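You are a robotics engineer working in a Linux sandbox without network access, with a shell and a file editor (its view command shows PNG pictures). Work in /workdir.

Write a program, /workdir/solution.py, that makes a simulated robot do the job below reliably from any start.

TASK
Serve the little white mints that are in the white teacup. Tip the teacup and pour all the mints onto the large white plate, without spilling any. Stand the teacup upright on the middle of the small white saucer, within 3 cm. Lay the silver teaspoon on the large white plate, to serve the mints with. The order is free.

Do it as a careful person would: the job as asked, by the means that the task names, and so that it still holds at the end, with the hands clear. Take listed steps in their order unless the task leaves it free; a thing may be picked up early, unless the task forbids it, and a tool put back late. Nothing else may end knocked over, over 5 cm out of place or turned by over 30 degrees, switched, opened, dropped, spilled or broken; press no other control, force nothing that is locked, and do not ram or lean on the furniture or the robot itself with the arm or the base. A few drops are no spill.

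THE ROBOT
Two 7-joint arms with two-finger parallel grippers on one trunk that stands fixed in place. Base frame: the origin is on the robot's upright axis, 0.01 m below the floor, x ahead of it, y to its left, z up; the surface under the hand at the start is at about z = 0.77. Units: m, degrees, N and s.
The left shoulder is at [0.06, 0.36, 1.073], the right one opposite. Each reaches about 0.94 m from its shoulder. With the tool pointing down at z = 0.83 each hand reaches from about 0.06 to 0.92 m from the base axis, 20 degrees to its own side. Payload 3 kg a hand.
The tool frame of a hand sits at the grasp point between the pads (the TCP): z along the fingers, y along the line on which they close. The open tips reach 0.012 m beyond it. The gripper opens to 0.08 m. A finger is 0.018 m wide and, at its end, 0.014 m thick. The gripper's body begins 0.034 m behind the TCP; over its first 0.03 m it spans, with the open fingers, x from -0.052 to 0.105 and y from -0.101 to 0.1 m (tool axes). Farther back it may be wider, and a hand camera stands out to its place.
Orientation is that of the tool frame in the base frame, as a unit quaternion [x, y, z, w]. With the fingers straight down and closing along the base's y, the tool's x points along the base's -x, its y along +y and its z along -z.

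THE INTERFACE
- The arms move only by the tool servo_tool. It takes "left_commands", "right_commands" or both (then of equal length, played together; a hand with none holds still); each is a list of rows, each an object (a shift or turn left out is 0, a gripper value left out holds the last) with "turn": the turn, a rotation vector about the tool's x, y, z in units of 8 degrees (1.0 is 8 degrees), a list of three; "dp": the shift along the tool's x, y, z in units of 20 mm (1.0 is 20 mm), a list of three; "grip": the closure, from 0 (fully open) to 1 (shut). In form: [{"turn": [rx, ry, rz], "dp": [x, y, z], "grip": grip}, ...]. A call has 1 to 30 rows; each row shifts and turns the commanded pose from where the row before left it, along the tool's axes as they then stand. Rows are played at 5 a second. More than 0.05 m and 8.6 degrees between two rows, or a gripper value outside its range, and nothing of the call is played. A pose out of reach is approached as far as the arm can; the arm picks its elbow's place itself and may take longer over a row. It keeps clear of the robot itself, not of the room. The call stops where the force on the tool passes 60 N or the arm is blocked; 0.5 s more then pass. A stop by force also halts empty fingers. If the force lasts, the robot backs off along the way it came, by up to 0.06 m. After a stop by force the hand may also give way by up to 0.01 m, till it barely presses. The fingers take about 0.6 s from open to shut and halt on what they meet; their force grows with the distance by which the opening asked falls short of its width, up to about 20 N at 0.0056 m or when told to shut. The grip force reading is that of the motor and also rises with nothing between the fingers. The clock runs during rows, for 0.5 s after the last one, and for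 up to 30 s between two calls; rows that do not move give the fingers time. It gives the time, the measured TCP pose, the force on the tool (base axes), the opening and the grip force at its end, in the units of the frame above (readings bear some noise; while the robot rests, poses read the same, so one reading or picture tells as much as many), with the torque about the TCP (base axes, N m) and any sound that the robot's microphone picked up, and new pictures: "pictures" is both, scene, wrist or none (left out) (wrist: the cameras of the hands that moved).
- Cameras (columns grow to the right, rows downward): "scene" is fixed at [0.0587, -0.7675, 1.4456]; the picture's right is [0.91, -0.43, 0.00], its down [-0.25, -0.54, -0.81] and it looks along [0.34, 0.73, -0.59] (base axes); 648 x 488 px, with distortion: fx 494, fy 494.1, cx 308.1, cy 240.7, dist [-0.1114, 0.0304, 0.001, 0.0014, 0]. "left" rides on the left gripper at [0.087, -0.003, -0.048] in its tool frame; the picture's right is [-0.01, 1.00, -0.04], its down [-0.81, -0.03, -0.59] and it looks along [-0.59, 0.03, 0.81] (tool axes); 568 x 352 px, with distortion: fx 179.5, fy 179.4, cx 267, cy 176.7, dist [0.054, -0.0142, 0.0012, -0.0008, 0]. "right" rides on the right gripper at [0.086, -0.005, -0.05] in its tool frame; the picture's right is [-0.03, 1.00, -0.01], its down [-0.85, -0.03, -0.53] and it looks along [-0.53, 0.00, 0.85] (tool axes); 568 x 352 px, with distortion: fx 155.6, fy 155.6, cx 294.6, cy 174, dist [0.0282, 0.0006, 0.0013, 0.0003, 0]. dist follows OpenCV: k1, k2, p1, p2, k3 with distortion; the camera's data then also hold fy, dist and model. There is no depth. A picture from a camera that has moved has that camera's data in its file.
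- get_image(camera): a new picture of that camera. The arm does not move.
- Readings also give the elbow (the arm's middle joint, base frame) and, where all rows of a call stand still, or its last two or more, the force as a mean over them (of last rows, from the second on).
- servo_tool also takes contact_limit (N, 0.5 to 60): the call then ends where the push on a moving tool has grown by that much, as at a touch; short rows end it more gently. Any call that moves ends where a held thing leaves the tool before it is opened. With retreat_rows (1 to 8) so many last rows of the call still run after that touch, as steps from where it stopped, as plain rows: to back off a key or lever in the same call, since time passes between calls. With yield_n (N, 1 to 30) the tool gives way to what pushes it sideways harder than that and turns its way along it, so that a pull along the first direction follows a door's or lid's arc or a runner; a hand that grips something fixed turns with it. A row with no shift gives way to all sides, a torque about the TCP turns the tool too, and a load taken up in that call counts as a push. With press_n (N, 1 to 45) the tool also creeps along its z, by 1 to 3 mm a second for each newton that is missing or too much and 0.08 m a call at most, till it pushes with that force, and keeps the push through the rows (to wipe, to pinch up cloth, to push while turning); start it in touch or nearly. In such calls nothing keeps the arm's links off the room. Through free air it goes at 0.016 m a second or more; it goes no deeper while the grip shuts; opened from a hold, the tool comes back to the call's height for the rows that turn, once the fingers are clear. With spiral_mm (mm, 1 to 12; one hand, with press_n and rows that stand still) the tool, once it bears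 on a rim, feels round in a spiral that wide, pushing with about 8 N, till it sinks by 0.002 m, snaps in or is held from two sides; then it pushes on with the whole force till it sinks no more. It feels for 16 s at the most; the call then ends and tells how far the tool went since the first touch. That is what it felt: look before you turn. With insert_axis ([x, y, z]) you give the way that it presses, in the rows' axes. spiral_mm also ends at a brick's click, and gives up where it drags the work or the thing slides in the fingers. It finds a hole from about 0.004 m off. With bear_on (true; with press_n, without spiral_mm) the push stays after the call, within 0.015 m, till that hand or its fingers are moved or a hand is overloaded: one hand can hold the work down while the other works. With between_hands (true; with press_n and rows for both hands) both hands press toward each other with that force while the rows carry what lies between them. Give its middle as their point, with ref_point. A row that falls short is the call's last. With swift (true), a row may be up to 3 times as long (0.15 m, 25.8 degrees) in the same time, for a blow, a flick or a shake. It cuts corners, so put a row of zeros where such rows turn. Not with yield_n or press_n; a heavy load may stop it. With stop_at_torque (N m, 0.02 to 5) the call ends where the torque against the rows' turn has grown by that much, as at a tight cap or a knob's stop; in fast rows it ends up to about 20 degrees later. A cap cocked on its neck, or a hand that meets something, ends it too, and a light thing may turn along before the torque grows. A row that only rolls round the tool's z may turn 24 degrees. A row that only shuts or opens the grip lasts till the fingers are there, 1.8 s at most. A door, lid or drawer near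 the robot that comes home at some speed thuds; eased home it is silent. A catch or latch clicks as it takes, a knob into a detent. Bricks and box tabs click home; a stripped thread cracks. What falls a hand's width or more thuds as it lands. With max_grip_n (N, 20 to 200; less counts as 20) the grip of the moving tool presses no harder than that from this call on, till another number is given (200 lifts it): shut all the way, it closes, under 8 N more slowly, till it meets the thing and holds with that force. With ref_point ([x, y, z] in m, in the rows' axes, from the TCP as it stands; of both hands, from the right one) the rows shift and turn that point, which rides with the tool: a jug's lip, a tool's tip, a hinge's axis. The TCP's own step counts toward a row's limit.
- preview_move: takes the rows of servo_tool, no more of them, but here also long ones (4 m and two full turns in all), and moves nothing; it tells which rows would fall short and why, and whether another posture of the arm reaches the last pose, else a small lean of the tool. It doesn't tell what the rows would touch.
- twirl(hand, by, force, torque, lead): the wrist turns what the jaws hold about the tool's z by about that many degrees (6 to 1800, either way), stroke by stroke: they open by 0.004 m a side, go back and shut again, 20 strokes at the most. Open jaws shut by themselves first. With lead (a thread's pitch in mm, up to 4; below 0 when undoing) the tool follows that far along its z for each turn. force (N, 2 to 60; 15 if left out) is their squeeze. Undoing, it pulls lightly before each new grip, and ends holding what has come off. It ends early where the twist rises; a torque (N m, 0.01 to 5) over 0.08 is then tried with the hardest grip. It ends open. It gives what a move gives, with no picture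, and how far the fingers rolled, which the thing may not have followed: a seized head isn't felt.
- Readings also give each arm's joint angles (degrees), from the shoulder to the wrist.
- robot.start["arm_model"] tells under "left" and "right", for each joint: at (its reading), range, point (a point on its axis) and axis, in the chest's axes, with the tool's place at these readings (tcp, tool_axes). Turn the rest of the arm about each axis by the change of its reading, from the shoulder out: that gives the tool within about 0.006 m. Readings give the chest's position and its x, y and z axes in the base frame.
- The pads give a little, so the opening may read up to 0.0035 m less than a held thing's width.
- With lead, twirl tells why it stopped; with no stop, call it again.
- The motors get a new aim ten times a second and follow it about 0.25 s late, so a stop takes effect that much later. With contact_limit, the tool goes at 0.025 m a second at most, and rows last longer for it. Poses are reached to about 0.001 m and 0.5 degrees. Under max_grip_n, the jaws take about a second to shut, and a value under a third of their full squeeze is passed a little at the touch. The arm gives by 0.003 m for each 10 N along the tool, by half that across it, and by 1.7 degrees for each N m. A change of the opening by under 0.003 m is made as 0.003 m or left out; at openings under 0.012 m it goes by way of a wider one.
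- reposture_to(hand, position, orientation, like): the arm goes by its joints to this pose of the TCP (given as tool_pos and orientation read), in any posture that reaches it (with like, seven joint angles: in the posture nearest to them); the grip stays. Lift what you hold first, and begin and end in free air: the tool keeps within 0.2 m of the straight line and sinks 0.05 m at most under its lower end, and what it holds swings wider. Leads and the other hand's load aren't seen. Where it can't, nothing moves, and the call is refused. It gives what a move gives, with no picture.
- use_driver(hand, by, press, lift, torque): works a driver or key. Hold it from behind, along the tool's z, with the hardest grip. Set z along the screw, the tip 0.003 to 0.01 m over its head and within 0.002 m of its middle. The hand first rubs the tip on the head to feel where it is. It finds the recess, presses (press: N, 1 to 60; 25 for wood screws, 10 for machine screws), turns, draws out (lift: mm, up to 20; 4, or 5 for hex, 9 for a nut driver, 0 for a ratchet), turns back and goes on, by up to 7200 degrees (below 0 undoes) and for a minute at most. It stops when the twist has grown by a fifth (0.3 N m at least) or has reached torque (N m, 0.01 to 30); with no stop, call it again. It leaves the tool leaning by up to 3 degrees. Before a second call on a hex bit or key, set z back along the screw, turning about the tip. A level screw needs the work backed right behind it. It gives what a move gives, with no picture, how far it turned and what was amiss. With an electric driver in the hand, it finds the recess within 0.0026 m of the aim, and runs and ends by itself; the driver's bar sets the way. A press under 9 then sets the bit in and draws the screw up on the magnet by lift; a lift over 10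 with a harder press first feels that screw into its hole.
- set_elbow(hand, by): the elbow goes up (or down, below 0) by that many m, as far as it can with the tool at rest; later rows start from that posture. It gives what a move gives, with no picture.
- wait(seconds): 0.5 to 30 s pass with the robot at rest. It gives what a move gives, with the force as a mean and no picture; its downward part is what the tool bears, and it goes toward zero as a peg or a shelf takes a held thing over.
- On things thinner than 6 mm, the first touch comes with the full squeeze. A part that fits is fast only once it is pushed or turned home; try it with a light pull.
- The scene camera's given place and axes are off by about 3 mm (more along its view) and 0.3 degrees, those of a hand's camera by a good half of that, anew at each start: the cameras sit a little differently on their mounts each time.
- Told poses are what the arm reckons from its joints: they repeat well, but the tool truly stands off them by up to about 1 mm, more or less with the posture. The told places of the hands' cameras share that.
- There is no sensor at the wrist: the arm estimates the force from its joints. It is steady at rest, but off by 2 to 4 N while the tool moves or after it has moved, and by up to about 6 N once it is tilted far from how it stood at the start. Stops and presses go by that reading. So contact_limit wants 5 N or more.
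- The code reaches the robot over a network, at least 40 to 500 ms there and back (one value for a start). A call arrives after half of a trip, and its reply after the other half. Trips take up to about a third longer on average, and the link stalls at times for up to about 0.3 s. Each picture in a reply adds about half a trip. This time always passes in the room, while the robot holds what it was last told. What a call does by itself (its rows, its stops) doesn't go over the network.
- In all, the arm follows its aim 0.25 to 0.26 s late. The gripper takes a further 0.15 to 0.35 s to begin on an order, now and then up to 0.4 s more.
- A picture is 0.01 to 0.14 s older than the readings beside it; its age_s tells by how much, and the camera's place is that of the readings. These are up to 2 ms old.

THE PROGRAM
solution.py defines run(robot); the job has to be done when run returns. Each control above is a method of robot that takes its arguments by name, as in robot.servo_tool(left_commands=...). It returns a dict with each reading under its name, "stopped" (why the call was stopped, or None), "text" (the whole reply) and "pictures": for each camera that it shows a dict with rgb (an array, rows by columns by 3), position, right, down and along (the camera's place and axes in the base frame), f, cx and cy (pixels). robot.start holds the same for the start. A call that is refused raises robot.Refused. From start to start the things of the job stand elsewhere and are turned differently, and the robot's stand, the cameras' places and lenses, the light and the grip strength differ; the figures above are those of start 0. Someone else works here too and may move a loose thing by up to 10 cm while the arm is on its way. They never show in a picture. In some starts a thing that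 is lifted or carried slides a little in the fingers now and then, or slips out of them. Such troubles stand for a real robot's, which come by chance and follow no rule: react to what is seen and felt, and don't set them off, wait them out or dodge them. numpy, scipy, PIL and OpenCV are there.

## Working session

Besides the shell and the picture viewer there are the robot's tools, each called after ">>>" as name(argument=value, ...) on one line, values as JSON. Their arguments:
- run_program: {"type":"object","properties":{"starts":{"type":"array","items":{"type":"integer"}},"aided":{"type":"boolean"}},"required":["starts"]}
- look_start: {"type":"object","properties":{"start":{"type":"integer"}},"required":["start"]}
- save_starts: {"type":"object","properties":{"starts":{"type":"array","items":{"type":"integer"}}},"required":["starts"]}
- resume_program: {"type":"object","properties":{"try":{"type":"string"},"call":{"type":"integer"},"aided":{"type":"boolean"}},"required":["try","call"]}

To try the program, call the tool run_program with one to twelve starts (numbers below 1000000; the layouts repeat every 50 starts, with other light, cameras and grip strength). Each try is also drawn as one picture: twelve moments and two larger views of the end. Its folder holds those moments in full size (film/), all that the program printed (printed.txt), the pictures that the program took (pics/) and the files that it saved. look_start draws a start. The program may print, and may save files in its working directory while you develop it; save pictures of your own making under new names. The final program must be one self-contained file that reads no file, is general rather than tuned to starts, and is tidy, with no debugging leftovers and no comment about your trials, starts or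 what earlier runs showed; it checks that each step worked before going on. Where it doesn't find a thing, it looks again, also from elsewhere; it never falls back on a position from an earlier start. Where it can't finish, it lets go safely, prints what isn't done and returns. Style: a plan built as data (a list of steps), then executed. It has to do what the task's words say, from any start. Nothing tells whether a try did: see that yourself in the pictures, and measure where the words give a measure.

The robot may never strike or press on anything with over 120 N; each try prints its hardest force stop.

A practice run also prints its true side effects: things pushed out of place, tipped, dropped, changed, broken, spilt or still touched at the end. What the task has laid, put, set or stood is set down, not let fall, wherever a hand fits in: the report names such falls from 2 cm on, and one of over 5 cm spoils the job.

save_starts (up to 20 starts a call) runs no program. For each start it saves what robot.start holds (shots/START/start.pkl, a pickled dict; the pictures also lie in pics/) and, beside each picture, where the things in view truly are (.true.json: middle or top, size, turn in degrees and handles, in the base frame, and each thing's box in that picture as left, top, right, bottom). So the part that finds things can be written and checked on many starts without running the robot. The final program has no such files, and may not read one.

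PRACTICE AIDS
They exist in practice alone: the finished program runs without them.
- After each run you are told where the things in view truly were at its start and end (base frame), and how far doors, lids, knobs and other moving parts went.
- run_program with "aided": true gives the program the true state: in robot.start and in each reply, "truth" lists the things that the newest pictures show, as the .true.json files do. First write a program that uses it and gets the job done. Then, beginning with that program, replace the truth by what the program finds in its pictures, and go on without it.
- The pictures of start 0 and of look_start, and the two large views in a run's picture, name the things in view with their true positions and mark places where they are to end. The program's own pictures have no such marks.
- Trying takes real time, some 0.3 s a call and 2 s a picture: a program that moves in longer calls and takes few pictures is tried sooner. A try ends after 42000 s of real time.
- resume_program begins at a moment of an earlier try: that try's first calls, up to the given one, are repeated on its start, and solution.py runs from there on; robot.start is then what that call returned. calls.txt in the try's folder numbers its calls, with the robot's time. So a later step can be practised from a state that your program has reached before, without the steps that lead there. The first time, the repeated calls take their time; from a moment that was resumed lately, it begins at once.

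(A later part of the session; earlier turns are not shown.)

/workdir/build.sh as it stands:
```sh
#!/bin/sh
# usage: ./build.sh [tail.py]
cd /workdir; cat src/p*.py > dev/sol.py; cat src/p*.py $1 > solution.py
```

```bash
cd /workdir && cat src/p6_room.py src/p7_choices.py
```

```text
# ---------------------------------------------------------------- free space

# The things of the job as upright cylinders (radius, height), and the two that are carried as points.
BULK = {"plate": (0.102, 0.026), "saucer": (0.077, 0.026), "cup": (0.07, 0.063), "spoon": (0.072, 0.015)}
SHAPES = {
    "cup": np.vstack([CUP_BODY, CUP_HANDLE + [0.005, 0, 0]]),
    "spoon": np.vstack([SPOON_SIDES[0, ::3], SPOON_BOWL[0, ::3], [(0.046, 0, 0)],
                        [(-0.066, sway, 0.003) for sway in (-0.012, 0.012)]]),
}
CARRY_HEIGHT = 0.026
BLOCKED = 100.0    # the cost of a pose that can't be taken


def obstacle_heights(scan, round_things, places):
    """The height of what has to stay where it is, for each place of the scan."""
    heights, cells = scan.heights(), scan.grid.places
    heights[heights < 0.014] = 0
    for kind, place, size, _ in round_things:
        if kind not in BULK:
            heights[gap(cells, place) < radius_of(kind) * size + 0.01] = 0
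    for kind in (*DISHES, "cup"):
        heights[gap(cells, places[kind][:3, 3]) < BULK[kind][0] + 0.015] = 0
    for point in carried(places["spoon"], SHAPES["spoon"]):
        heights[(gap(cells, point) < 0.015) & (heights < 0.04)] = 0
    patches, _ = ndimage.label(ndimage.binary_dilation(heights > 0, iterations=3))
    heights[np.bincount(patches.ravel(), (heights > 0).ravel())[patches] < 20] = 0
    for kind, place, size, _ in round_things:
        for radius, top in ROUND_THINGS[kind][1] if kind not in BULK else ():
            heights = np.maximum(heights, top * (gap(cells, place) < radius * size))
    return heights


class Room:
    """Knows where things are, and which poses and paths are in easy reach and clear of them."""

    CELL = np.array([2 * TABLE.step, 2 * TABLE.step, 0.005])

    def __init__(self, table, places, heights):
        self.table, self.places = table, {}
        for kind, pose in places.items():
            self.put(kind, pose)
        self.mints = {kind: np.zeros((0, 2)) for kind in ("cup", "plate")}
        self.origin = np.r_[TABLE.low, table]
        free = np.arange(0.002, 0.25, self.CELL[2]) > heights[::2, ::2, None]
        self.distance = ndimage.distance_transform_edt(free, self.CELL).astype(np.float32) - 0.001

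    def dishes_under(self, pose):
        return [dish for dish in DISHES if gap(pose[:3, 3], self.places[dish][:3, 3]) < BULK[dish][0]]

    def put(self, kind, pose):
        """Notes where a thing stands, level on the table or in a dish."""
        level = PLATE_FLOOR if kind not in DISHES and self.dishes_under(pose) else 0
        self.places[kind] = shift(*pose[:2, 3], self.table + level) @ turn("z", bearing(pose[:3, 0]))

    def clearance(self, points, ignore):
        cells = np.clip(np.rint((points - self.origin) / self.CELL), 0, np.array(self.distance.shape) - 1)
        clear = self.distance[tuple(np.moveaxis(cells.astype(int), -1, 0))]
        for kind in self.places.keys() - set(ignore):
            foot, (radius, height) = self.places[kind][:3, 3], BULK[kind]
            clear = np.minimum(clear, np.maximum(gap(points, foot) - radius, points[..., 2] - foot[2] - height))
        return clear.min(-1)

    def comfort(self, arm, poses, opening=0.0, load=None, ignore=(), slack=0):
        """How safely the hand, with the points of its load, can take each pose: 1 with room
        to spare, and below 0 not at all."""
        points = np.vstack([arm.body, *finger_blocks(opening), *([] if load is None else [load])])
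        flat = np.reshape(poses, (-1, 4, 4))
        comfort = np.minimum((arm.ease(flat) + slack) / 12, 1)
        reached = np.nonzero(comfort > 0)[0]
        for some in np.array_split(reached, len(reached) // 500 + 1):
            placed = carried(flat[some], points)
            clear = np.minimum(self.clearance(placed, ignore),
                               self.clearance(arm.forearm(flat[some]), ignore) - FOREARM_RADIUS)
            above = placed[:, :len(arm.body), 2].min(1) - self.table
            comfort[some] = np.min([comfort[some], (clear - 0.003) / 0.018, (above - 0.005) / 0.004], 0)
        return comfort.reshape(np.shape(poses)[:-2])

    def risk_below(self, route, load, ignore):
        """The cost of the stretches where a load that slipped would land on other things or off the table."""
        front = min(place[0, 3] for place in self.places.values())
        beneath = carried(route, load) * [1, 1, 0] + [0, 0, self.table + 0.03]
        return 0.05 * (self.clearance(beneath, ignore) <= 0).sum() + np.maximum(front - route[:, 0, 3], 0).sum()

    def path(self, arm, start, goal, opening, load=None, ignore=()):
        """Closely spaced poses of a clear way. An empty hand keeps high; a load is carried low,
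        round other things rather than over them, and not nearer to the table's edge than they stand."""
        if load is None:
            cruise = max(start[2, 3], goal[2, 3], self.table + 0.16)
        else:
            cruise = goal[2, 3] - carried(goal, load)[:, 2].min() + self.table + CARRY_HEIGHT
        slack = max(5, 2 - arm.ease(start))
        direct, middle = arm.route([start, start, goal]), (start[:3, 3] + goal[:3, 3]) / 2
        detours = [np.zeros(3)] + [far * heading(b) for far in (0.1, 0.2) for b in range(0, 360, 45)]
        least, best = BLOCKED / 2, None
        for detour, share in itertools.product(detours, (0.5, 0, 1)):
            extra = norm(detour) + abs(share - 0.5) / 10
            if extra + 0.05 > least:
                break
            via = direct[round(share * (len(direct) - 1))].copy()
            via[:3, 3] = middle + detour
            route = arm.route([start, start, via, goal], 0.02, 5)
            cost, way = over_the_top(route, cruise,
                                     lambda poses: self.comfort(arm, poses, opening, load, ignore, slack))
            cost += extra + (0 if load is None else self.risk_below(route, load, ignore))
            if cost < least:
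                least, best = cost, way
        if best is None:
            raise Trouble(f"the {arm.name} hand has no clear way")
        return best


def over_the_top(route, cruise, comfort_of):
    """The cost and the poses of the best way along a route, with steps up and down where they pay."""
    first, last = route[[0, -1], 2, 3]
    levels = np.union1d(np.arange(min(first, last, cruise), max(first, last, cruise + 0.17), 0.013),
                        (first, last, cruise))
    poses = np.stack([at_height(route, z) for z in levels], 1)
    comfort = comfort_of(poses)
    comfort[0, levels >= first] -= min(comfort[0, levels == first].item() - 0.1, 0)
    costs = np.where(comfort > 0, 0.03 / np.maximum(comfort, 0.03) - 0.03, BLOCKED) + 0.2 * abs(levels - cruise)
    total, came_from = np.where(levels == first, 0, np.inf), []
    for cost in costs:
        climb = np.cumsum(cost + 1e-4) - cost / 2
        totals = (total + cost)[:, None] + abs(climb - climb[:, None])
        total = totals.min(0)
        came_from.append(totals.argmin(0))
    level, way = np.searchsorted(levels, last), []
    for column, before in zip(poses[::-1], came_from[::-1]):
        way.extend(column[np.linspace(level, before[level], abs(level - before[level]) + 1, dtype=int)])
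        level = before[level]
    return total[levels == last].item(), np.array(way[-2::-1])


# ---------------------------------------------------------------- ways to grip, pour and set down

# Each choice has a score that tells how good it is: from 0 down it can't be done.
# A grasp's `width` is the opening and its `seat` the thing's pose in the tool frame, once the fingers are shut.
Grasp = namedtuple("Grasp", "score hand kind pose opening width seat")
Setdown = namedtuple("Setdown", "score pose onto")
Pour = namedtuple("Pour", "score yaw outward lead")

HOVER, RELEASE = 0.055, 0.018
POURING_LEAN = 40
TILTS = np.r_[0:90:5, 90:130:0.4, [130] * 36]
SHAKES = np.r_[np.zeros(len(TILTS) - 32), np.minimum(np.arange(32) / 24, 1) * (-1) ** np.arange(32)]
PLATE_PROFILE = ([0.055, 0.092, 0.11, 0.14], [PLATE_FLOOR, DISH_RIM, DISH_RIM, 0])

# Where to pinch the spoon: places along it, skews and rolls of the hand, offsets to one side, and a cost.
# Close neighbours call for skew. The stem comes in line as the fingers shut; the bowl stays askew and is
# apt to spring out, so it is the last resort.
STEM_PLACES = (0.018, 0.011, 0.004, -0.004, -0.014, -0.026, -0.038)
SPOON_PARTS = {
    "stem": (STEM_PLACES, range(-48, 49, 6), (-12, -6, 0, 6, 12), (0,), 0.0),
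    "stem off centre": (STEM_PLACES[1:], range(-56, 57, 8), (0,), (-0.012, 0.012), 0.4),
    "bowl": ((0.039, 0.046, 0.051), range(-60, 61, 10), (0,), (-0.012, 0, 0.012), 3.0),
}


def best_of(choices):
    return max(choices, key=lambda choice: choice.score)


def rated(comfort, cost):
    """Ranks what is possible by comfort and cost, ahead of all that is not."""
    return np.where(comfort > 0, comfort * np.exp(-np.asarray(cost)), comfort)


def best_for(room, arms, grasps, uses):
    """The best grasp, scored together with what has to follow from it."""
    best = grasps[0]._replace(score=0)
    for grasp in sorted(grasps, key=lambda grasp: -grasp.score):
        for use in uses:
            if grasp.score > best.score:
                grasp = grasp._replace(score=grasp.score * use(room, arms[grasp.hand], grasp).score)
        best = best_of([best, grasp])
    return best


def load_of(grasp):
    return carried(grasp.seat, SHAPES[grasp.kind])


def cup_grasps(room, arm):
    """The best pinch of the cup's wall to either side of the lip, for each lean of the hand. To pour,
    the hand leans far back, so that it is still above the plate when the cup is tipped past level."""
    cup, opening = room.places["cup"], 0.032
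    for side, lean in itertools.product((1, -1), (POURING_LEAN, 20, 0)):
        pinch = (shift(-0.002, side * (CUP_RADIUS - 0.0022), CUP_HEIGHT - 0.009)
                 @ turn("x", -5 * side) @ turn("y", -lean) @ DOWN)
        lips = np.array([lip for lip in range(-180, 180, 5) if abs(wrap(lip + 90 * side)) >= 45])
        poses = np.array([cup @ turn("z", lip) @ pinch for lip in lips])
        comfort = room.comfort(arm, raised(poses, 0, HOVER, 2 * HOVER), opening, ignore=("cup",))
        scores = rated(comfort.min(1), np.interp(abs(lips), (20, 45, 65, 90), (1.2, 0.6, 0.1, 0)))
        pose = poses[scores.argmax()]
        yield Grasp(scores.max(), arm.name, "cup", pose, opening, 0.005, inv(pose) @ cup)


@functools.cache
def spoon_pinches(part, facing, lean):
    """The pinches of one part of a spoon at the origin, as {opening: [(cost, pose, width, seat)]}."""
    pinches = {}
    places, skews, rolls, asides, base_cost = SPOON_PARTS[part]
    for x, skew, roll, aside in itertools.product(places, skews, rolls, asides):
        attitude = turn("z", facing) @ turn("x", roll) @ turn("y", -lean) @ DOWN @ shift(z=-0.007)
        centred = shift(x, 0, 0.008) @ turn("z", skew) @ attitude
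        seen = carried(inv(centred @ shift(y=aside)), SPOON_OUTLINE[0])
        opening = round(2 * abs(seen[abs(seen[:, 0]) < 0.012, 1]).max() + 0.02, 2)
        tips_height = (opening / 2 + 0.014) * np.sin(np.radians(abs(roll)))
        if opening <= FULL_OPENING and tips_height < np.interp(x, *SPOON_STEM[:, ::2].T) - 0.0028:
            cost = base_cost + 12 * abs(x - 0.015) + (skew / 60)**2 + (roll / 18)**2 + (lean / 50)**2
            if part == "bowl":
                width, seat = np.ptp(seen[-SPOON_BOWL.shape[1]:, 1]), inv(centred)
            else:
                width, seat = 0.006, inv(shift(x, 0, 0.008) @ attitude)
            pinches.setdefault(opening, []).append((cost, centred @ shift(y=aside), width, seat))
    return pinches


def spoon_grasps(room, arm):
    """The best pinch of each part of the spoon, for each way that the hand faces and leans."""
    ignore = ("spoon", *room.dishes_under(room.places["spoon"]))
    for way in itertools.product(SPOON_PARTS, (0, 180), range(-40, 21, 10)):
        grasps = []
        for opening, pinches in spoon_pinches(*way).items():
            costs, poses, widths, seats = zip(*pinches)
            poses = room.places["spoon"] @ poses
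            jammed = room.clearance(carried(poses @ seats, SHAPES["spoon"])[:, :, None], ignore) < 0.004
            scores = rated(room.comfort(arm, raised(poses, 0, HOVER), opening, ignore=ignore).min(1),
                           costs + 6 * jammed.mean(1))
            best = scores.argmax()
            grasps.append(Grasp(scores[best], arm.name, "spoon", poses[best], opening, widths[best], seats[best]))
        yield best_of(grasps)


def choose_setdown(room, arm, grasp, places, costs, onto=None):
    """The best of these poses for the held thing, as a pose of the tool."""
    poses = np.array(places) @ inv(grasp.seat)
    comfort = room.comfort(arm, raised(poses, 0, HOVER, 2 * HOVER), grasp.width + RELEASE, load_of(grasp),
                           (grasp.kind, onto))
    twist = abs(arm.posture(poses)[0] - arm.posture(grasp.pose)[0])[:, 6]
    scores = rated(comfort.min(1), costs + twist / 1500)
    return Setdown(scores.max(), poses[scores.argmax()], onto)


def choose_stand(room, arm, grasp):
    middle = room.places["saucer"] @ shift(z=PLATE_FLOOR)
    return choose_setdown(room, arm, grasp, [middle @ turn("z", yaw) for yaw in range(0, 360, 10)], 0, "saucer")


def choose_lay(room, arm, grasp):
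    """The best place for the spoon on the plate, with the fingers and the spoon beside the mints."""
    middle = room.places["plate"] @ shift(z=PLATE_FLOOR + 0.0035)
    places = np.array([middle @ turn("z", around) @ shift(along, aside) for around in range(0, 360, 15)
                       for aside in (-0.044, -0.034, -0.024, -0.012, 0.012, 0.024, 0.034, 0.044)
                       for along in (-0.01, 0, 0.01)])
    reach = (grasp.width + RELEASE) / 2 + 0.012
    fingers = carried(places @ inv(grasp.seat), box((-0.009, 0.009), (-reach, reach), (0.01, 0.01), 0.01))
    spoon = carried(places, SHAPES["spoon"])
    costs = 0
    for points, weight, room_for_them in ((spoon, 1.5, 0.076), (fingers, 2.5, 0.07)):
        nearest = gap(points[:, :, None], room.mints["plate"]).min(2, initial=1)
        costs += weight * np.clip(1.2 - nearest / 0.012, 0, 1).mean(1)
        costs += 30 * np.maximum(gap(points, middle[:3, 3]).max(1) - room_for_them, 0)
    return choose_setdown(room, arm, grasp, places, costs, "plate")


def choose_aside(room, arm, grasp, near=None):
    """A free spot for the held thing between the things of the job, in reach of both hands."""
    corners = np.array([place[:3, 3] for place in room.places.values()])
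    shares = np.array([s for s in itertools.product(range(9), repeat=len(corners)) if sum(s) == 8]) / 8
    spots = np.c_[shares @ corners[:, :2], np.full(len(shares), room.table)]
    free = room.clearance(spots[:, None] + [0, 0, 0.01], (grasp.kind,))
    farthest = np.maximum(gap(spots, arm.shoulder), gap(spots, arm.other_shoulder))
    costs = 15 * np.maximum(0.15 - free, 0) + 8 * np.maximum(farthest - 0.65, 0)
    if near is not None:
        costs += 10 * gap(spots, near)
    options = [(shift(*spots[i]) @ turn("z", yaw), costs[i])
               for i in np.argsort(costs)[:50] for yaw in range(0, 360, 20)]
    return choose_setdown(room, arm, grasp, *zip(*options))


def tipping(arm, grasp, outward, lead, rows=slice(None)):
    """Tool poses for rows of TILTS that tip the cup toward +x with its lip close over a plate at the origin.
    The lip keeps to the near half, so that the mints have the whole plate to run out on and leave room for
    the spoon. It sweeps to and fro, so that they lie flat, and at the end it shakes out the last ones.
    The upright cup stands off by `lead` toward `outward`, and comes in before the mints slide."""
    cup = grasp.seat @ turn("z", bearing(-grasp.seat[0]))
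    poses = []
    for row, tilt, shake in np.c_[np.arange(len(TILTS)), TILTS, SHAKES][rows]:
        sweep = np.interp(tilt, (90, 93), (0, 1)) - abs(shake) / 2
        ahead, aside = sweep * np.sin(np.radians([11 * row, 30 * row]))
        stand_off = lead * heading(outward)
        y = stand_off[1] / 10 + (0.038 - abs(stand_off[1]) / 15) * aside
        lip = np.array([-0.042 + 8 * y**2 + 0.011 * (ahead + shake), y, 0])
        pose = (shift(*lip + stand_off * np.interp(tilt, (40, 80), (1, 0))) @ turn("y", tilt)
                @ shift(-CUP_RADIUS, 0, -CUP_HEIGHT) @ inv(cup))
        rises = []
        for points, margin in ((load_of(grasp), np.interp(tilt, (40, 80), (0.024, 0.014))), (arm.body, 0.008)):
            points = carried(pose, points)
            rises.append((np.interp(gap(points, (0, 0)), *PLATE_PROFILE) + margin - points[:, 2]).max())
        poses.append(shift(z=max(rises)) @ pose)
    return np.array(poses)


def choose_pour(room, arm, grasp):
    """The best way to tip the cup over the plate; none counts that would pour from high up."""
    choices, yaws = [Pour(-1, 0, 0, 0)], range(0, 360, 10)
    for lead, outward in [(0, 0), *itertools.product((0.04, 0.08, 0.12), range(0, 360, 45))]:
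        poses = tipping(arm, grasp, outward, lead, np.r_[0:20:2, 27:len(TILTS):6])
        fall = carried(poses[10:] @ grasp.seat, CUP_BODY)[..., 2].min(1).mean() - PLATE_FLOOR
        if fall < 0.04:
            poses = np.array([room.places["plate"] @ turn("z", yaw) @ poses for yaw in yaws])
            comfort = room.comfort(arm, poses, grasp.width, load_of(grasp), ("cup", "plate"))
            scores = rated(comfort.min(1), 2 * lead + 40 * max(fall - 0.024, 0) + 1 - comfort.mean(1))
            choices.append(Pour(scores.max(), yaws[scores.argmax()], outward, lead))
    return best_of(choices)
```

```bash
cd /workdir && cat src/p8_job.py; cat dev/tail_e.py
```

```text
# ---------------------------------------------------------------- the job

SURVEY = {
    "left": [(0.42, 0.36), (0.42, 0.18), (0.40, 0.0), (0.54, 0.05), (0.60, 0.18), (0.62, 0.36),
             (0.84, 0.32), (0.86, 0.17), (0.80, 0.02)],
    "right": [(0.42, -0.13), (0.40, -0.31), (0.38, -0.49), (0.58, -0.47), (0.62, -0.30), (0.58, -0.13),
              (0.82, -0.12), (0.84, -0.28), (0.80, -0.44)],
}
SURVEY_HEIGHTS = (1.12, 1.09, 1.16)
PARKED = {"left": shift(0.36, 0.62, 1.12) @ turn("z", 40) @ DOWN,
          "right": shift(0.36, -0.62, 1.12) @ turn("z", -40) @ DOWN}
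GRASPS = {"cup": cup_grasps, "spoon": spoon_grasps}
FLOOR_RADII = {"cup": 0.026, "plate": 0.082}
CLOSE_UP = 0.75            # the zoom for things that are very near the camera
MOST_SLIP = (12, 0.011)    # a cup that has swung or slid further in the fingers is taken anew


class Job:
    """The actions and checks of the plan, and what the robot knows between them."""

    def __init__(self, robot):
        self.rig = Rig(robot)
        self.arms = self.rig.arms
        self.surveys = 0
        self.room = None
        self.held = None
        self.poured = False

    # -------- moving about

    def go(self, hand, goal):
        """Takes a hand to a pose on a clear way, after the other one has made room."""
        for other in set(HANDS) - {hand}:
            self.park(other)
        self.travel(hand, goal)

    def travel(self, hand, goal):
        holding = self.held and self.held.hand == hand
        carrying = (load_of(self.held), (self.held.kind,)) if holding else ()
        way = self.room.path(self.arms[hand], self.rig.pose(hand), goal, self.rig.opening(hand), *carrying)
        if holding:
            self.held.carry(way)
        else:
            self.rig.follow(hand, way)

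    def park(self, hand):
        if not self.rig.is_at(hand, PARKED[hand]):
            self.travel(hand, PARKED[hand])
            self.rig.untwist(hand)

    def clear_hands(self):
        for hand in sorted(HANDS, key=lambda hand: -self.rig.pose(hand)[2, 3]):
            self.park(hand)

    # -------- looking

    def survey(self):
        """Looks over the whole table with both hands' cameras, each time from another height."""
        views, height = [], SURVEY_HEIGHTS[self.surveys % len(SURVEY_HEIGHTS)]
        self.surveys += 1
        self.rig.play({hand: [{"grip": 0}] for hand in HANDS})
        for eyes in zip(*SURVEY.values()):
            aims = {hand: self.arms[hand].looking_from((*eye, height)) for hand, eye in zip(SURVEY, eyes)}
            reason = self.rig.play({hand: self.rig.rows(hand, self.arms[hand].route([self.rig.pose(hand), aim, aim]))
                                    for hand, aim in aims.items()})
            if reason:
                raise Trouble(reason)
            views += map(self.rig.view, HANDS)
        table = self.room.table if self.room else table_height(views)
        scans = [Scan(views, TABLE, table + level) for level in (LEVELS if self.room else LEVELS[:1])]
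        places = dict(self.room.places) if self.room else {}
        for kind in BULK:
            pose = find(kind, scans)
            if pose is not None:
                places[kind] = pose
            elif kind not in places:
                raise Trouble(f"the {kind} is not to be seen")
        if not self.room:
            table = np.median([places[kind][2, 3] for kind in (*DISHES, "cup")])
        self.room = Room(table, places, obstacle_heights(scans[0], scans[0].round_things(), places))
        for hand in HANDS:
            self.rig.untwist(hand)

    def locate(self, *kinds):
        """Looks closely at where the first of these things was, from other sides after each survey,
        and finds them all there."""
        place = self.room.places[kinds[0]][:3, 3]
        arm = min(self.arms.values(), key=lambda arm: gap(place, arm.shoulder))
        views = []
        for around in np.array([135, -135, -45, 45]) + 35 * (self.surveys - 1):
            eye = place + [0, 0, 0.25] + 0.065 * heading(arm.bearing_to(place) + around)
            self.go(arm.name, arm.looking_from(eye))
            self.rig.grip(arm.name, FULL_OPENING)
            views.append(self.rig.view(arm.name))
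        scans = [Scan(views, Grid.around(place, 0.2), self.room.table + level, doubt=0.5) for level in LEVELS]
        for kind in kinds:
            pose = find(kind, scans)
            if pose is None:
                raise Trouble(f"the {kind} is not where it was")
            self.room.put(kind, pose)
            if kind in FLOOR_RADII:
                self.room.mints[kind] = find_mints(views, pose[:3, 3] + [0, 0, 0.013], FLOOR_RADII[kind])

    def still_there(self, kind, hand, leeway=LEEWAY):
        """Whether a thing that the hand has come close to is where it was; if not, notes where it is."""
        view = self.rig.view(hand, load_of(self.held) if self.held else None, zoom=CLOSE_UP)
        offset = offset_seen(view, kind, self.room.places[kind])
        if offset is None:
            raise Trouble(f"the {kind} is not where it was")
        if gap(offset, (0, 0)) <= leeway:
            return True
        self.room.put(kind, shift(*offset) @ self.room.places[kind])
        return False

    def confirm(self, kind, hand, leeway=LEEWAY):
        if not self.still_there(kind, hand, leeway):
            raise Trouble(f"the {kind} has moved")

    # -------- taking and setting down

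    def take_for(self, kind, *uses):
        """Takes a thing in a way that suits what follows. Where no way does, it first moves it to a free spot."""
        for may_move in (True, False):
            self.locate(kind)
            grasps = [grasp for arm in self.arms.values() for grasp in GRASPS[kind](self.room, arm)]
            fitting = best_for(self.room, self.arms, grasps, uses)
            if not may_move or fitting.score > 0.15 * best_of(grasps).score:
                break
            self.take(best_of(grasps))
            self.set_down(choose_aside)
        self.take(fitting)

    def take(self, grasp):
        if grasp.score <= 0:
            raise Trouble(f"no hand can get at the {grasp.kind}")
        hand = grasp.hand
        self.rig.grip(hand, grasp.opening)
        self.go(hand, shift(z=HOVER) @ grasp.pose)
        self.confirm(grasp.kind, hand)
        if grasp.kind == "spoon":
            self.rig.touch_down(hand, grasp.pose, 0.014)
        else:
            self.rig.move(hand, grasp.pose, step=0.005, contact_limit=8)
        self.confirm(grasp.kind, hand, 1.5 * LEEWAY)
        if grasp.kind == "spoon":
            self.pinch_spoon(grasp)
        else:
            self.rig.grip(hand, 0)
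        self.held = Hold(self.rig, grasp)
        if self.held.is_lost() or self.held.width > 2 * grasp.width:
            self.release()
            raise Trouble(f"the fingers got no good hold on the {grasp.kind}")
        self.rig.lift(hand, CARRY_HEIGHT)
        self.held.check(look=True)

    def pinch_spoon(self, grasp):
        """Shuts the fingers slowly, which turns the spoon in line but may roll it on edge.
        So they ease off to let it lie flat, reach down to the table again and shut once more."""
        hand = grasp.hand
        self.rig.grip(hand, 0, by_way_of=np.arange(grasp.opening, 0.012, -0.0031))
        for _ in range(2):
            self.rig.grip(hand, max(self.rig.opening(hand) + 0.006, 0.0135))
            self.rig.touch_down(hand, grasp.pose, 0.014)
            self.rig.grip(hand, 0)
            if self.rig.opening(hand) > grasp.width / 2:
                break

    def choose(self, how, *more):
        choice = how(self.room, self.arms[self.held.hand], self.held, *more)
        if choice.score <= 0:
            raise Trouble(f"there is no room to handle the {self.held.kind}")
        return choice

    def set_down(self, how, *more):
        hand = self.held.hand
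        for _ in range(3):
            choice = self.choose(how, *more)
            self.go(hand, shift(z=0.035) @ choice.pose)
            if not choice.onto or self.still_there(choice.onto, hand):
                break
        else:
            raise Trouble(f"the {choice.onto} is not where it was")
        self.held.check(look=True)
        if choice.onto == "plate":    # without pressing: a squeezed mint would shoot off
            self.rig.lower(hand, choice.pose, 0.012)
        else:
            self.rig.touch_down(hand, choice.pose, 0.016)
        self.release()

    def release(self):
        hand, kind = self.held.hand, self.held.kind
        self.room.put(kind, self.rig.pose(hand) @ self.held.seat)
        self.rig.grip(hand, max(self.rig.opening(hand), self.held.width) + RELEASE)
        self.held = None
        self.rig.lift(hand, HOVER)

    def let_go(self):
        """Frees the hand: what it still holds is set down on the nearest free spot or, failing that, where it is."""
        hold = self.held
        if hold and not hold.is_lost():
            hold.tries_to_let_go += 1
            tool = self.rig.pose(hold.hand)
            if hold.tries_to_let_go <= 3:
                self.set_down(choose_aside, (tool @ hold.seat)[:3, 3])
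            else:
                self.rig.feel_down(hold.hand, at_height(tool, self.room.table))
        if self.held:
            self.release()

    def start_afresh(self):
        if self.room:
            self.let_go()
            self.clear_hands()
            self.survey()

    # -------- actions

    def take_cup_to_pour(self):
        self.take_for("cup", choose_stand, choose_pour)

    def take_cup_to_stand(self):
        self.take_for("cup", choose_stand)

    def take_spoon(self):
        self.locate("plate")
        self.take_for("spoon", choose_lay)

    def pour(self):
        """Tips the cup over the plate and, whatever happens, brings it upright again there."""
        hold, way = self.held, self.choose(choose_pour)
        frame = self.room.places["plate"] @ turn("z", way.yaw)

        def poses(rows):
            return frame @ tipping(self.arms[hold.hand], hold, way.outward, way.lead, rows)

        self.go(hold.hand, *poses([0]))
        try:
            for tilt in TILTS[TILTS < 90]:
                hold.carry(poses(TILTS == tilt))
                if tilt in (40, 70):
                    self.confirm("plate", hold.hand)
            for stage in in_parts(np.nonzero(TILTS >= 90)[0], 14):
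                hold.check(look=True)
                self.rig.move(hold.hand, *poses(stage))
                self.poured = True
        finally:
            if not hold.is_lost():
                tilt = np.degrees(np.arccos(np.clip((self.rig.pose(hold.hand) @ hold.seat)[2, 2], -1, 1)))
                for pose in (self.rig.pose(hold.hand), *poses(TILTS <= min(tilt, 90))[::-1]):
                    self.rig.move(hold.hand, shift(z=0.012) @ pose, step=0.01, swing=5)

    def stand_cup(self):
        self.set_down(choose_stand)

    def lay_spoon(self):
        self.set_down(choose_lay)

    # -------- checks

    def knows_the_table(self):
        return self.room is not None

    def cup_is_empty(self):
        if self.poured:
            self.locate("cup")
        return self.poured and not len(self.room.mints["cup"])

    def rests_on(self, kind, dish, within):
        def is_near():
            return gap(self.room.places[kind][:3, 3], self.room.places[dish][:3, 3]) < within

        if is_near():
            self.locate(dish, kind)
        return is_near()

    def cup_is_on_saucer(self):
        return self.rests_on("cup", "saucer", 0.015)

    def spoon_is_on_plate(self):
        return self.rests_on("spoon", "plate", 0.062)

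    def hands_are_clear(self):
        return not self.held and all(self.rig.is_at(hand, PARKED[hand]) for hand in HANDS)


class Hold:
    """A grasp once the fingers are shut: keeps track of how the thing sits in them."""

    def __init__(self, rig, grasp):
        self.rig, self.grasp = rig, grasp
        self.hand, self.kind, self.pose, self.seat = grasp.hand, grasp.kind, grasp.pose, grasp.seat
        self.width = rig.opening(self.hand)
        self.slip = np.zeros(2)
        self.tries_to_let_go = 0
        if self.kind == "cup":
            self.camera_error, _ = fit_cup(rig.view(self.hand, zoom=CLOSE_UP), self.cup_seen(), [(-0.007, 0.007)] * 3)

    def slipped(self, swing, slide):
        """The seat of a cup that has swung about the pads and slid along its own axis."""
        return turn("y", swing) @ self.grasp.seat @ shift(z=-slide)

    def cup_seen(self):
        """How the cup's pose in the camera's view depends on the camera's error and on a new slip."""
        tool = self.rig.pose(self.hand)
        return lambda x, y, z, *slip: tool @ shift(x, y, z) @ (self.slipped(*slip) if slip else self.seat)

    def look_for_slip(self):
        view = self.rig.view(self.hand, zoom=CLOSE_UP)
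        play = [(error - 0.002, error + 0.002) for error in self.camera_error]
        _, unchanged = fit_cup(view, self.cup_seen(), play)
        values, changed = fit_cup(view, self.cup_seen(), play + [(-40, 2), (-0.002, 0.03)])
        if changed > max(1.25 * unchanged, 0.33):
            self.slip, self.seat = values[3:], self.slipped(*values[3:])

    def is_lost(self):
        return self.rig.opening(self.hand) < 0.0007

    def check(self, look=False):
        """Feels that the thing is still held; looks at the cup if asked or if the fingers have moved."""
        if self.is_lost():
            raise Trouble(f"the {self.kind} is not in the hand")
        if self.kind == "cup" and (look or abs(self.rig.opening(self.hand) - self.width) > 0.00025):
            self.width = self.rig.opening(self.hand)
            self.look_for_slip()
            if any(abs(self.slip) > MOST_SLIP) and not self.tries_to_let_go:
                raise Trouble("the cup has slipped in the fingers")

    def carry(self, poses):
        for part in in_parts(poses, 4 if self.kind == "cup" else 20):
            self.rig.follow(self.hand, part)
            self.check()


# ---------------------------------------------------------------- the plan

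Step = namedtuple("Step", "goal actions is_done")

PLAN = [
    Step("find the things on the table", [Job.survey], Job.knows_the_table),
    Step("pour all the mints onto the plate", [Job.take_cup_to_pour, Job.pour, Job.stand_cup], Job.cup_is_empty),
    Step("stand the cup on the middle of the saucer", [Job.take_cup_to_stand, Job.stand_cup], Job.cup_is_on_saucer),
    Step("lay the spoon on the plate", [Job.take_spoon, Job.lay_spoon], Job.spoon_is_on_plate),
    Step("clear the hands", [Job.let_go, Job.clear_hands], Job.hands_are_clear),
]
ATTEMPTS = 10


def carry_out(step, job, failures):
    """Does a step until its check holds; after a failure it puts down what it holds and looks anew."""
    failed = False
    for attempt in range(ATTEMPTS + 1):
        try:
            if failed or job.held:
                job.start_afresh()
            failed = False
            if step.is_done(job):
                return True
            for action in step.actions if attempt < ATTEMPTS else ():
                action(job)
        except failures as failure:
            print(f"Trying to {step.goal}: {failure}")
            failed = True
    return False


def run(robot):
    job = Job(robot)
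    for step in PLAN:
        possible = step is PLAN[0] or job.knows_the_table()
        done = possible and carry_out(step, job, (Trouble, robot.Refused))
        print(f"{'Done' if done else 'NOT done'}: {step.goal}.")


import pickle, time, traceback, builtins, inspect
np.set_printoptions(suppress=True,linewidth=200,precision=3,legacy='1.25')
LOG=open('log.txt','w'); SHOTS=open('shots.pkl','wb')
def log(*a): builtins.print(*a,file=LOG,flush=True)
def print(*a): log('!!',*a)
class Spy:
    def __init__(s,robot):
        s.r=robot; s.start=robot.start; s.Refused=robot.Refused; s.T={}; s.shots=[]; s.last=robot.start; s.job=None; s.off=None; s.mint=None; s.note(robot.start)
    def note(s,rep):
        for t in rep.get('truth') or []:
            n=t['name']
            if 'mint' in n and t!=s.mint: s.mint=t; log('   mint',t)
            if 'centre' in t and 'foot_top_z' in t:
                o=s.T.get(n); H=s.job and s.job.held; held=H and H.kind in n
                if held:
                    P=s.job.rig.pose(H.hand)@H.seat; off=((inv(P)@[*t['centre'],1])[:3]*1000-([13,0,31] if 'cup' in n else [0,0,7])).round()
                    if s.off is None or norm(off-s.off)>2.5: s.off=off; log('   HELD',rep['clock'],n,off,'tilt',t.get('tilt'),'planned',round(np.degrees(np.arccos(min(1,P[2,2])))),'op',s.job.rig.opening(H.hand))
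                    s.T[n]=t
                elif not o: s.T[n]=t
                elif n not in('mug','lid') and (gap(o['centre'],t['centre'])>.004 or abs(o.get('tilt',0)-t.get('tilt',0))>20 or abs(wrap(o['yaw']-t['yaw']))>5):
                    log('   MOVED',rep['clock'],n,o['centre'],o['yaw'],'->',t['centre'],t['yaw'],t.get('tilt')); s.T[n]=t
        if not (s.job and s.job.held): s.off=None
    def servo_tool(s,**k):
        r=s.last=s.r.servo_tool(**k); hs=[h for h in HANDS if h+'_commands' in k]
        if len(hs)==1:
            h=hs[0]; log(' %6.1f'%r['clock'],h[0],len(k[h+'_commands']),np.array(r[h+'_tool_pos']),'F',r[h+'_wrist_force'],'op',r[h+'_opening'],'q',np.round(r[h+'_joint angles']).astype(int),('stop '+r['stopped'][:110]) if r['stopped'] else '',r.get('sound') or '')
        s.job.rig.readings=r; s.note(r)
        return r
    def set_elbow(s,hand,by):
        z=s.last[hand+'_elbow'][2]
        try: r=s.last=s.r.set_elbow(hand=hand,by=by)
        except Exception as e: log('   ELBOW refused',by,e); raise
        log('   elbow',r['clock'],round(by,3),round(r[hand+'_elbow'][2]-z,3),np.array(r[hand+'_tool_pos']),np.round(r[hand+'_joint angles']).astype(int),r['stopped'] or ''); return r
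    def reposture_to(s,**k):
        h=k['hand']; q=np.round(s.last[h+'_joint angles']).astype(int); t=s.last['clock']
        try: r=s.last=s.r.reposture_to(**k)
        except Exception as e: log('   REPOSTURE refused',q,e); raise
        log('   reposture',t,r['clock'],h,q,np.round(r[h+'_joint angles']).astype(int),np.round(k['like']).astype(int),np.array(r[h+'_tool_pos']),r['stopped'] or ''); return r
    def get_image(s,camera):
        r=s.r.get_image(camera=camera); p=dict(r['pictures'][camera]); j=s.job
        tag='/'.join(f.function for f in inspect.stack(0)[2:9][::-1] if f.function[0] not in '<_' and f.function not in('run','carry_out','logged'))
        p.update(hand=camera,clock=s.last['clock'],tool=j.rig.pose(camera),opening=j.rig.opening(camera),truth=dict(s.T),tag=tag,held=j.held and (j.held.kind,j.held.seat),places=j.room and dict(j.room.places),table=j.room and j.room.table); pickle.dump(p,SHOTS); SHOTS.flush()
        return r
    def __getattr__(s,n): return getattr(s.r,n)
def _watch(owner,name,show):
    f=owner[name] if isinstance(owner,dict) else getattr(owner,name)
    def logged(*a,**k):
        if not show: log('==',name,*[getattr(x,'__name__',x) for x in a[1:] if isinstance(x,str) or callable(x)])
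        r=f(*a,**k)
        if show: log('   #',name,show(r,*a))
        return r
    owner.__setitem__(name,logged) if isinstance(owner,dict) else setattr(owner,name,logged)
G=globals()
for n in('locate','take_for','set_down','start_afresh'): _watch(Job,n,None)
_watch(G,'find',lambda r,k,s:(k,None if r is None else (r[:3,3],round(bearing(r[:3,0])))))
_watch(Scan,'spoon',lambda r,s:round(float(r[1]),2))
_watch(G,'offset_seen',lambda r,v,k,p:(k,r if r is None else (r*1000).round()))
_watch(G,'fit_cup',lambda r,*a:((r[0]*[1000,1000,1000,1,1000][:len(r[0])]).round(),round(r[1],2)))
_watch(G,'find_mints',lambda r,*a:len(r))
_watch(G,'best_for',lambda g,r,a,gs,u:(g.hand,g.kind,round(float(g.score),2),round(float(best_of(gs).score),2),'w',round(g.width,3),'o',g.opening,'x',round(inv(g.seat)[0,3],3),'ypr',Rotation.from_matrix((inv(r.places[g.kind])@g.pose@DOWN)[:3,:3]).as_euler('ZXY',True).round()))
_watch(Job,'choose',lambda c,j,how,*a:(how.__name__,round(float(c.score),2),c[1:] if how is choose_pour else ''))
_run,_init=run,Job.__init__
def __init__(self,robot): robot.job=self; self.held=None; _init(self,robot)
Job.__init__=__init__
def run(robot):
    spy=Spy(robot)
    try: _run(spy)
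    except Exception: log(traceback.format_exc()); builtins.print(traceback.format_exc()[-200:])
    import resource; log('mem',resource.getrusage(0).ru_maxrss//1000)
```

```bash
cd /workdir && ./build.sh dev/tail_e.py && python3 -c "import ast;ast.parse(open('solution.py').read())" && df -h /workdir | tail -1 && ls runs | tail -8
```

```text
/dev/vda        252G  6.7G   75G   9% /
033_start169
033_start200
034_start202
034_start206
034_start210
034_start211
034_start213
034_start216
```

>>> run_program(starts=[211,205,214,201,207,217], aided=true)

```text
start 211: the program ran to its end; ended at 1055 s after 439 calls; force stops 0; side effects: none; picture: runs/035_start211/film.png
truly, at the start (base frame, m): teacup middle [0.667, -0.152, 0.789], turned 29.0 degrees; side plate middle [0.457, -0.519, 0.768], turned 54.0 degrees; saucer top [0.44, 0.192, 0.764], turned 168.0 degrees; teaspoon middle [0.813, 0.124, 0.765], turned 100.0 degrees; tea timer middle [0.778, -0.042, 0.822], turned 75.0 degrees; tumbler middle [0.73, 0.092, 0.804], turned 78.0 degrees; poetry book middle [0.685, -0.497, 0.791], turned 83.0 degrees; saucer middle [0.44, 0.192, 0.768], turned 168.0 degrees; travel book middle [0.685, -0.497, 0.77], turned 96.0 degrees
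truly, at the end (base frame, m): teacup middle [0.452, 0.185, 0.795], turned -47.0 degrees; side plate middle [0.456, -0.518, 0.768], turned 54.0 degrees; saucer top [0.44, 0.192, 0.764], turned 168.0 degrees; teaspoon middle [0.427, -0.523, 0.772], turned -88.0 degrees; water jug middle [0.674, 0.603, 0.863], turned 94.0 degrees
truly, parts that move: kettle lid turns from 0 (shut) to 82 (open) degrees: -0 at the start, -0 to -0 on the way, -0 at the end

start 205: the program ran to its end; ended at 656 s after 294 calls; force stops 0; side effects: spilled 1 ml, and the words allow no drop; picture: runs/035_start205/film.png
truly, at the start (base frame, m): teacup middle [0.393, 0.021, 0.797], turned 123.0 degrees; side plate middle [0.458, -0.211, 0.776], turned 74.0 degrees; saucer top [0.381, 0.187, 0.773], turned 169.0 degrees; teaspoon middle [0.623, 0.151, 0.774], turned -163.0 degrees; poetry book middle [0.768, -0.381, 0.799], turned 92.0 degrees; travel book middle [0.768, -0.381, 0.778], turned 105.0 degrees; saucer middle [0.381, 0.187, 0.776], turned 169.0 degrees; tumbler middle [0.569, 0.316, 0.812], turned 57.0 degrees; tea timer middle [0.749, 0.147, 0.825], turned 95.0 degrees
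truly, at the end (base frame, m): teacup middle [0.375, 0.199, 0.804], turned 135.0 degrees; side plate middle [0.458, -0.212, 0.776], turned 74.0 degrees; saucer top [0.382, 0.188, 0.773], turned 169.0 degrees; teaspoon middle [0.475, -0.184, 0.782], turned 151.0 degrees; mug middle [0.632, 0.578, 0.814], turned -147.0 degrees
truly, parts that move: kettle lid turns from 0 (shut) to 82 (open) degrees: -0 at the start, -0 to -0 on the way, -0 at the end

start 214: the program ran to its end; ended at 642 s after 253 calls; force stops 0; side effects: none; picture: runs/035_start214/film.png
truly, at the start (base frame, m): teacup middle [0.715, 0.013, 0.788], turned 47.0 degrees; side plate middle [0.468, -0.41, 0.767], turned -5.0 degrees; saucer top [0.378, 0.274, 0.763], turned -139.0 degrees; teaspoon middle [0.734, 0.293, 0.764], turned -85.0 degrees; tumbler middle [0.645, 0.269, 0.803], turned 103.0 degrees; saucer middle [0.378, 0.274, 0.767], turned -139.0 degrees; tea timer middle [0.786, 0.174, 0.818], turned 97.0 degrees; sugar bowl lid middle [0.851, 0.303, 0.833], turned 81.0 degrees; mug middle [0.719, 0.446, 0.805], turned -107.0 degrees; poetry book middle [0.727, -0.339, 0.789], turned 112.0 degrees; mug middle [0.597, 0.545, 0.805], turned 129.0 degrees; sugar bowl middle [0.851, 0.303, 0.79], turned 81.0 degrees
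truly, at the end (base frame, m): teacup middle [0.383, 0.284, 0.794], turned 68.0 degrees; side plate middle [0.468, -0.41, 0.767], turned -5.0 degrees; saucer top [0.378, 0.274, 0.763], turned -139.0 degrees; teaspoon middle [0.465, -0.391, 0.77], turned -179.0 degrees; water jug middle [0.584, 0.751, 0.862], turned 144.0 degrees; mug middle [0.597, 0.545, 0.805], turned 129.0 degrees

start 201: the program ran to its end; ended at 512 s after 225 calls; force stops 0; side effects: none; picture: runs/035_start201/film.png
truly, at the start (base frame, m): teacup middle [0.611, 0.007, 0.787], turned -100.0 degrees; side plate middle [0.348, -0.337, 0.766], turned -80.0 degrees; saucer top [0.394, 0.302, 0.763], turned 159.0 degrees; teaspoon middle [0.753, 0.254, 0.763], turned 95.0 degrees; tumbler middle [0.596, 0.21, 0.802], turned 40.0 degrees; poetry book middle [0.628, -0.364, 0.789], turned 137.0 degrees; travel book middle [0.628, -0.364, 0.768], turned 150.0 degrees; mug middle [0.641, 0.327, 0.804], turned -105.0 degrees; tea timer middle [0.769, 0.12, 0.814], turned 86.0 degrees; saucer middle [0.394, 0.302, 0.766], turned 159.0 degrees; sugar bowl lid middle [0.89, 0.18, 0.832], turned 54.0 degrees; sugar bowl middle [0.89, 0.18, 0.789], turned 54.0 degrees; mug middle [0.627, 0.535, 0.804], turned 125.0 degrees
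truly, at the end (base frame, m): teacup middle [0.405, 0.298, 0.794], turned -47.0 degrees; side plate middle [0.348, -0.337, 0.766], turned -80.0 degrees; teaspoon middle [0.33, -0.326, 0.77], turned 60.0 degrees; water jug middle [0.616, 0.755, 0.861], turned 164.0 degrees; mug middle [0.627, 0.535, 0.804], turned 125.0 degrees
truly, parts that move: kettle lid turns from 0 (shut) to 82 (open) degrees: -0 at the start, -0 to -0 on the way, -0 at the end

start 207: the program ran to its end; ended at 555 s after 227 calls; force stops 0; side effects: none; picture: runs/035_start207/film.png
truly, at the start (base frame, m): teacup middle [0.481, 0.029, 0.786], turned -124.0 degrees; side plate middle [0.451, -0.257, 0.765], turned 143.0 degrees; saucer top [0.403, 0.223, 0.761], turned -167.0 degrees; teaspoon middle [0.641, 0.172, 0.762], turned -144.0 degrees; tea timer middle [0.734, 0.15, 0.816], turned 91.0 degrees; tumbler middle [0.65, 0.294, 0.801], turned 125.0 degrees; sugar bowl lid middle [0.802, 0.292, 0.831], turned 109.0 degrees; mug middle [0.606, 0.401, 0.802], turned -180.0 degrees; sugar bowl middle [0.802, 0.292, 0.787], turned 109.0 degrees; saucer middle [0.403, 0.223, 0.765], turned -167.0 degrees
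truly, at the end (base frame, m): teacup middle [0.414, 0.214, 0.792], turned -46.0 degrees; side plate middle [0.451, -0.257, 0.765], turned 143.0 degrees; teaspoon middle [0.438, -0.282, 0.768], turned 159.0 degrees; mug middle [0.569, 0.556, 0.802], turned 114.0 degrees; water jug middle [0.607, 0.811, 0.86], turned 116.0 degrees

start 217: the program ran to its end; ended at 694 s after 303 calls; force stops 0; side effects: none; picture: runs/035_start217/film.png
truly, at the start (base frame, m): teacup middle [0.663, -0.101, 0.798], turned -21.0 degrees; side plate middle [0.397, -0.416, 0.777], turned 172.0 degrees; saucer top [0.471, 0.131, 0.773], turned 82.0 degrees; teaspoon middle [0.759, 0.263, 0.774], turned 88.0 degrees; poetry book middle [0.65, -0.442, 0.798], turned 56.0 degrees; travel book middle [0.65, -0.442, 0.778], turned 69.0 degrees; saucer middle [0.471, 0.131, 0.777], turned 82.0 degrees
truly, at the end (base frame, m): teacup middle [0.475, 0.121, 0.804], turned -79.0 degrees; side plate middle [0.397, -0.416, 0.777], turned 172.0 degrees; teaspoon middle [0.384, -0.412, 0.783], turned -75.0 degrees; mug middle [0.63, 0.53, 0.814], turned 157.0 degrees
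truly, parts that move: kettle lid turns from 0 (shut) to 82 (open) degrees: -0 at the start, -0 to -0 on the way, -0 at the end; spray bottle trigger turns from 0 (shut) to 20 (open) degrees: -0 at the start, -0 to -0 on the way, -0 at the end
```

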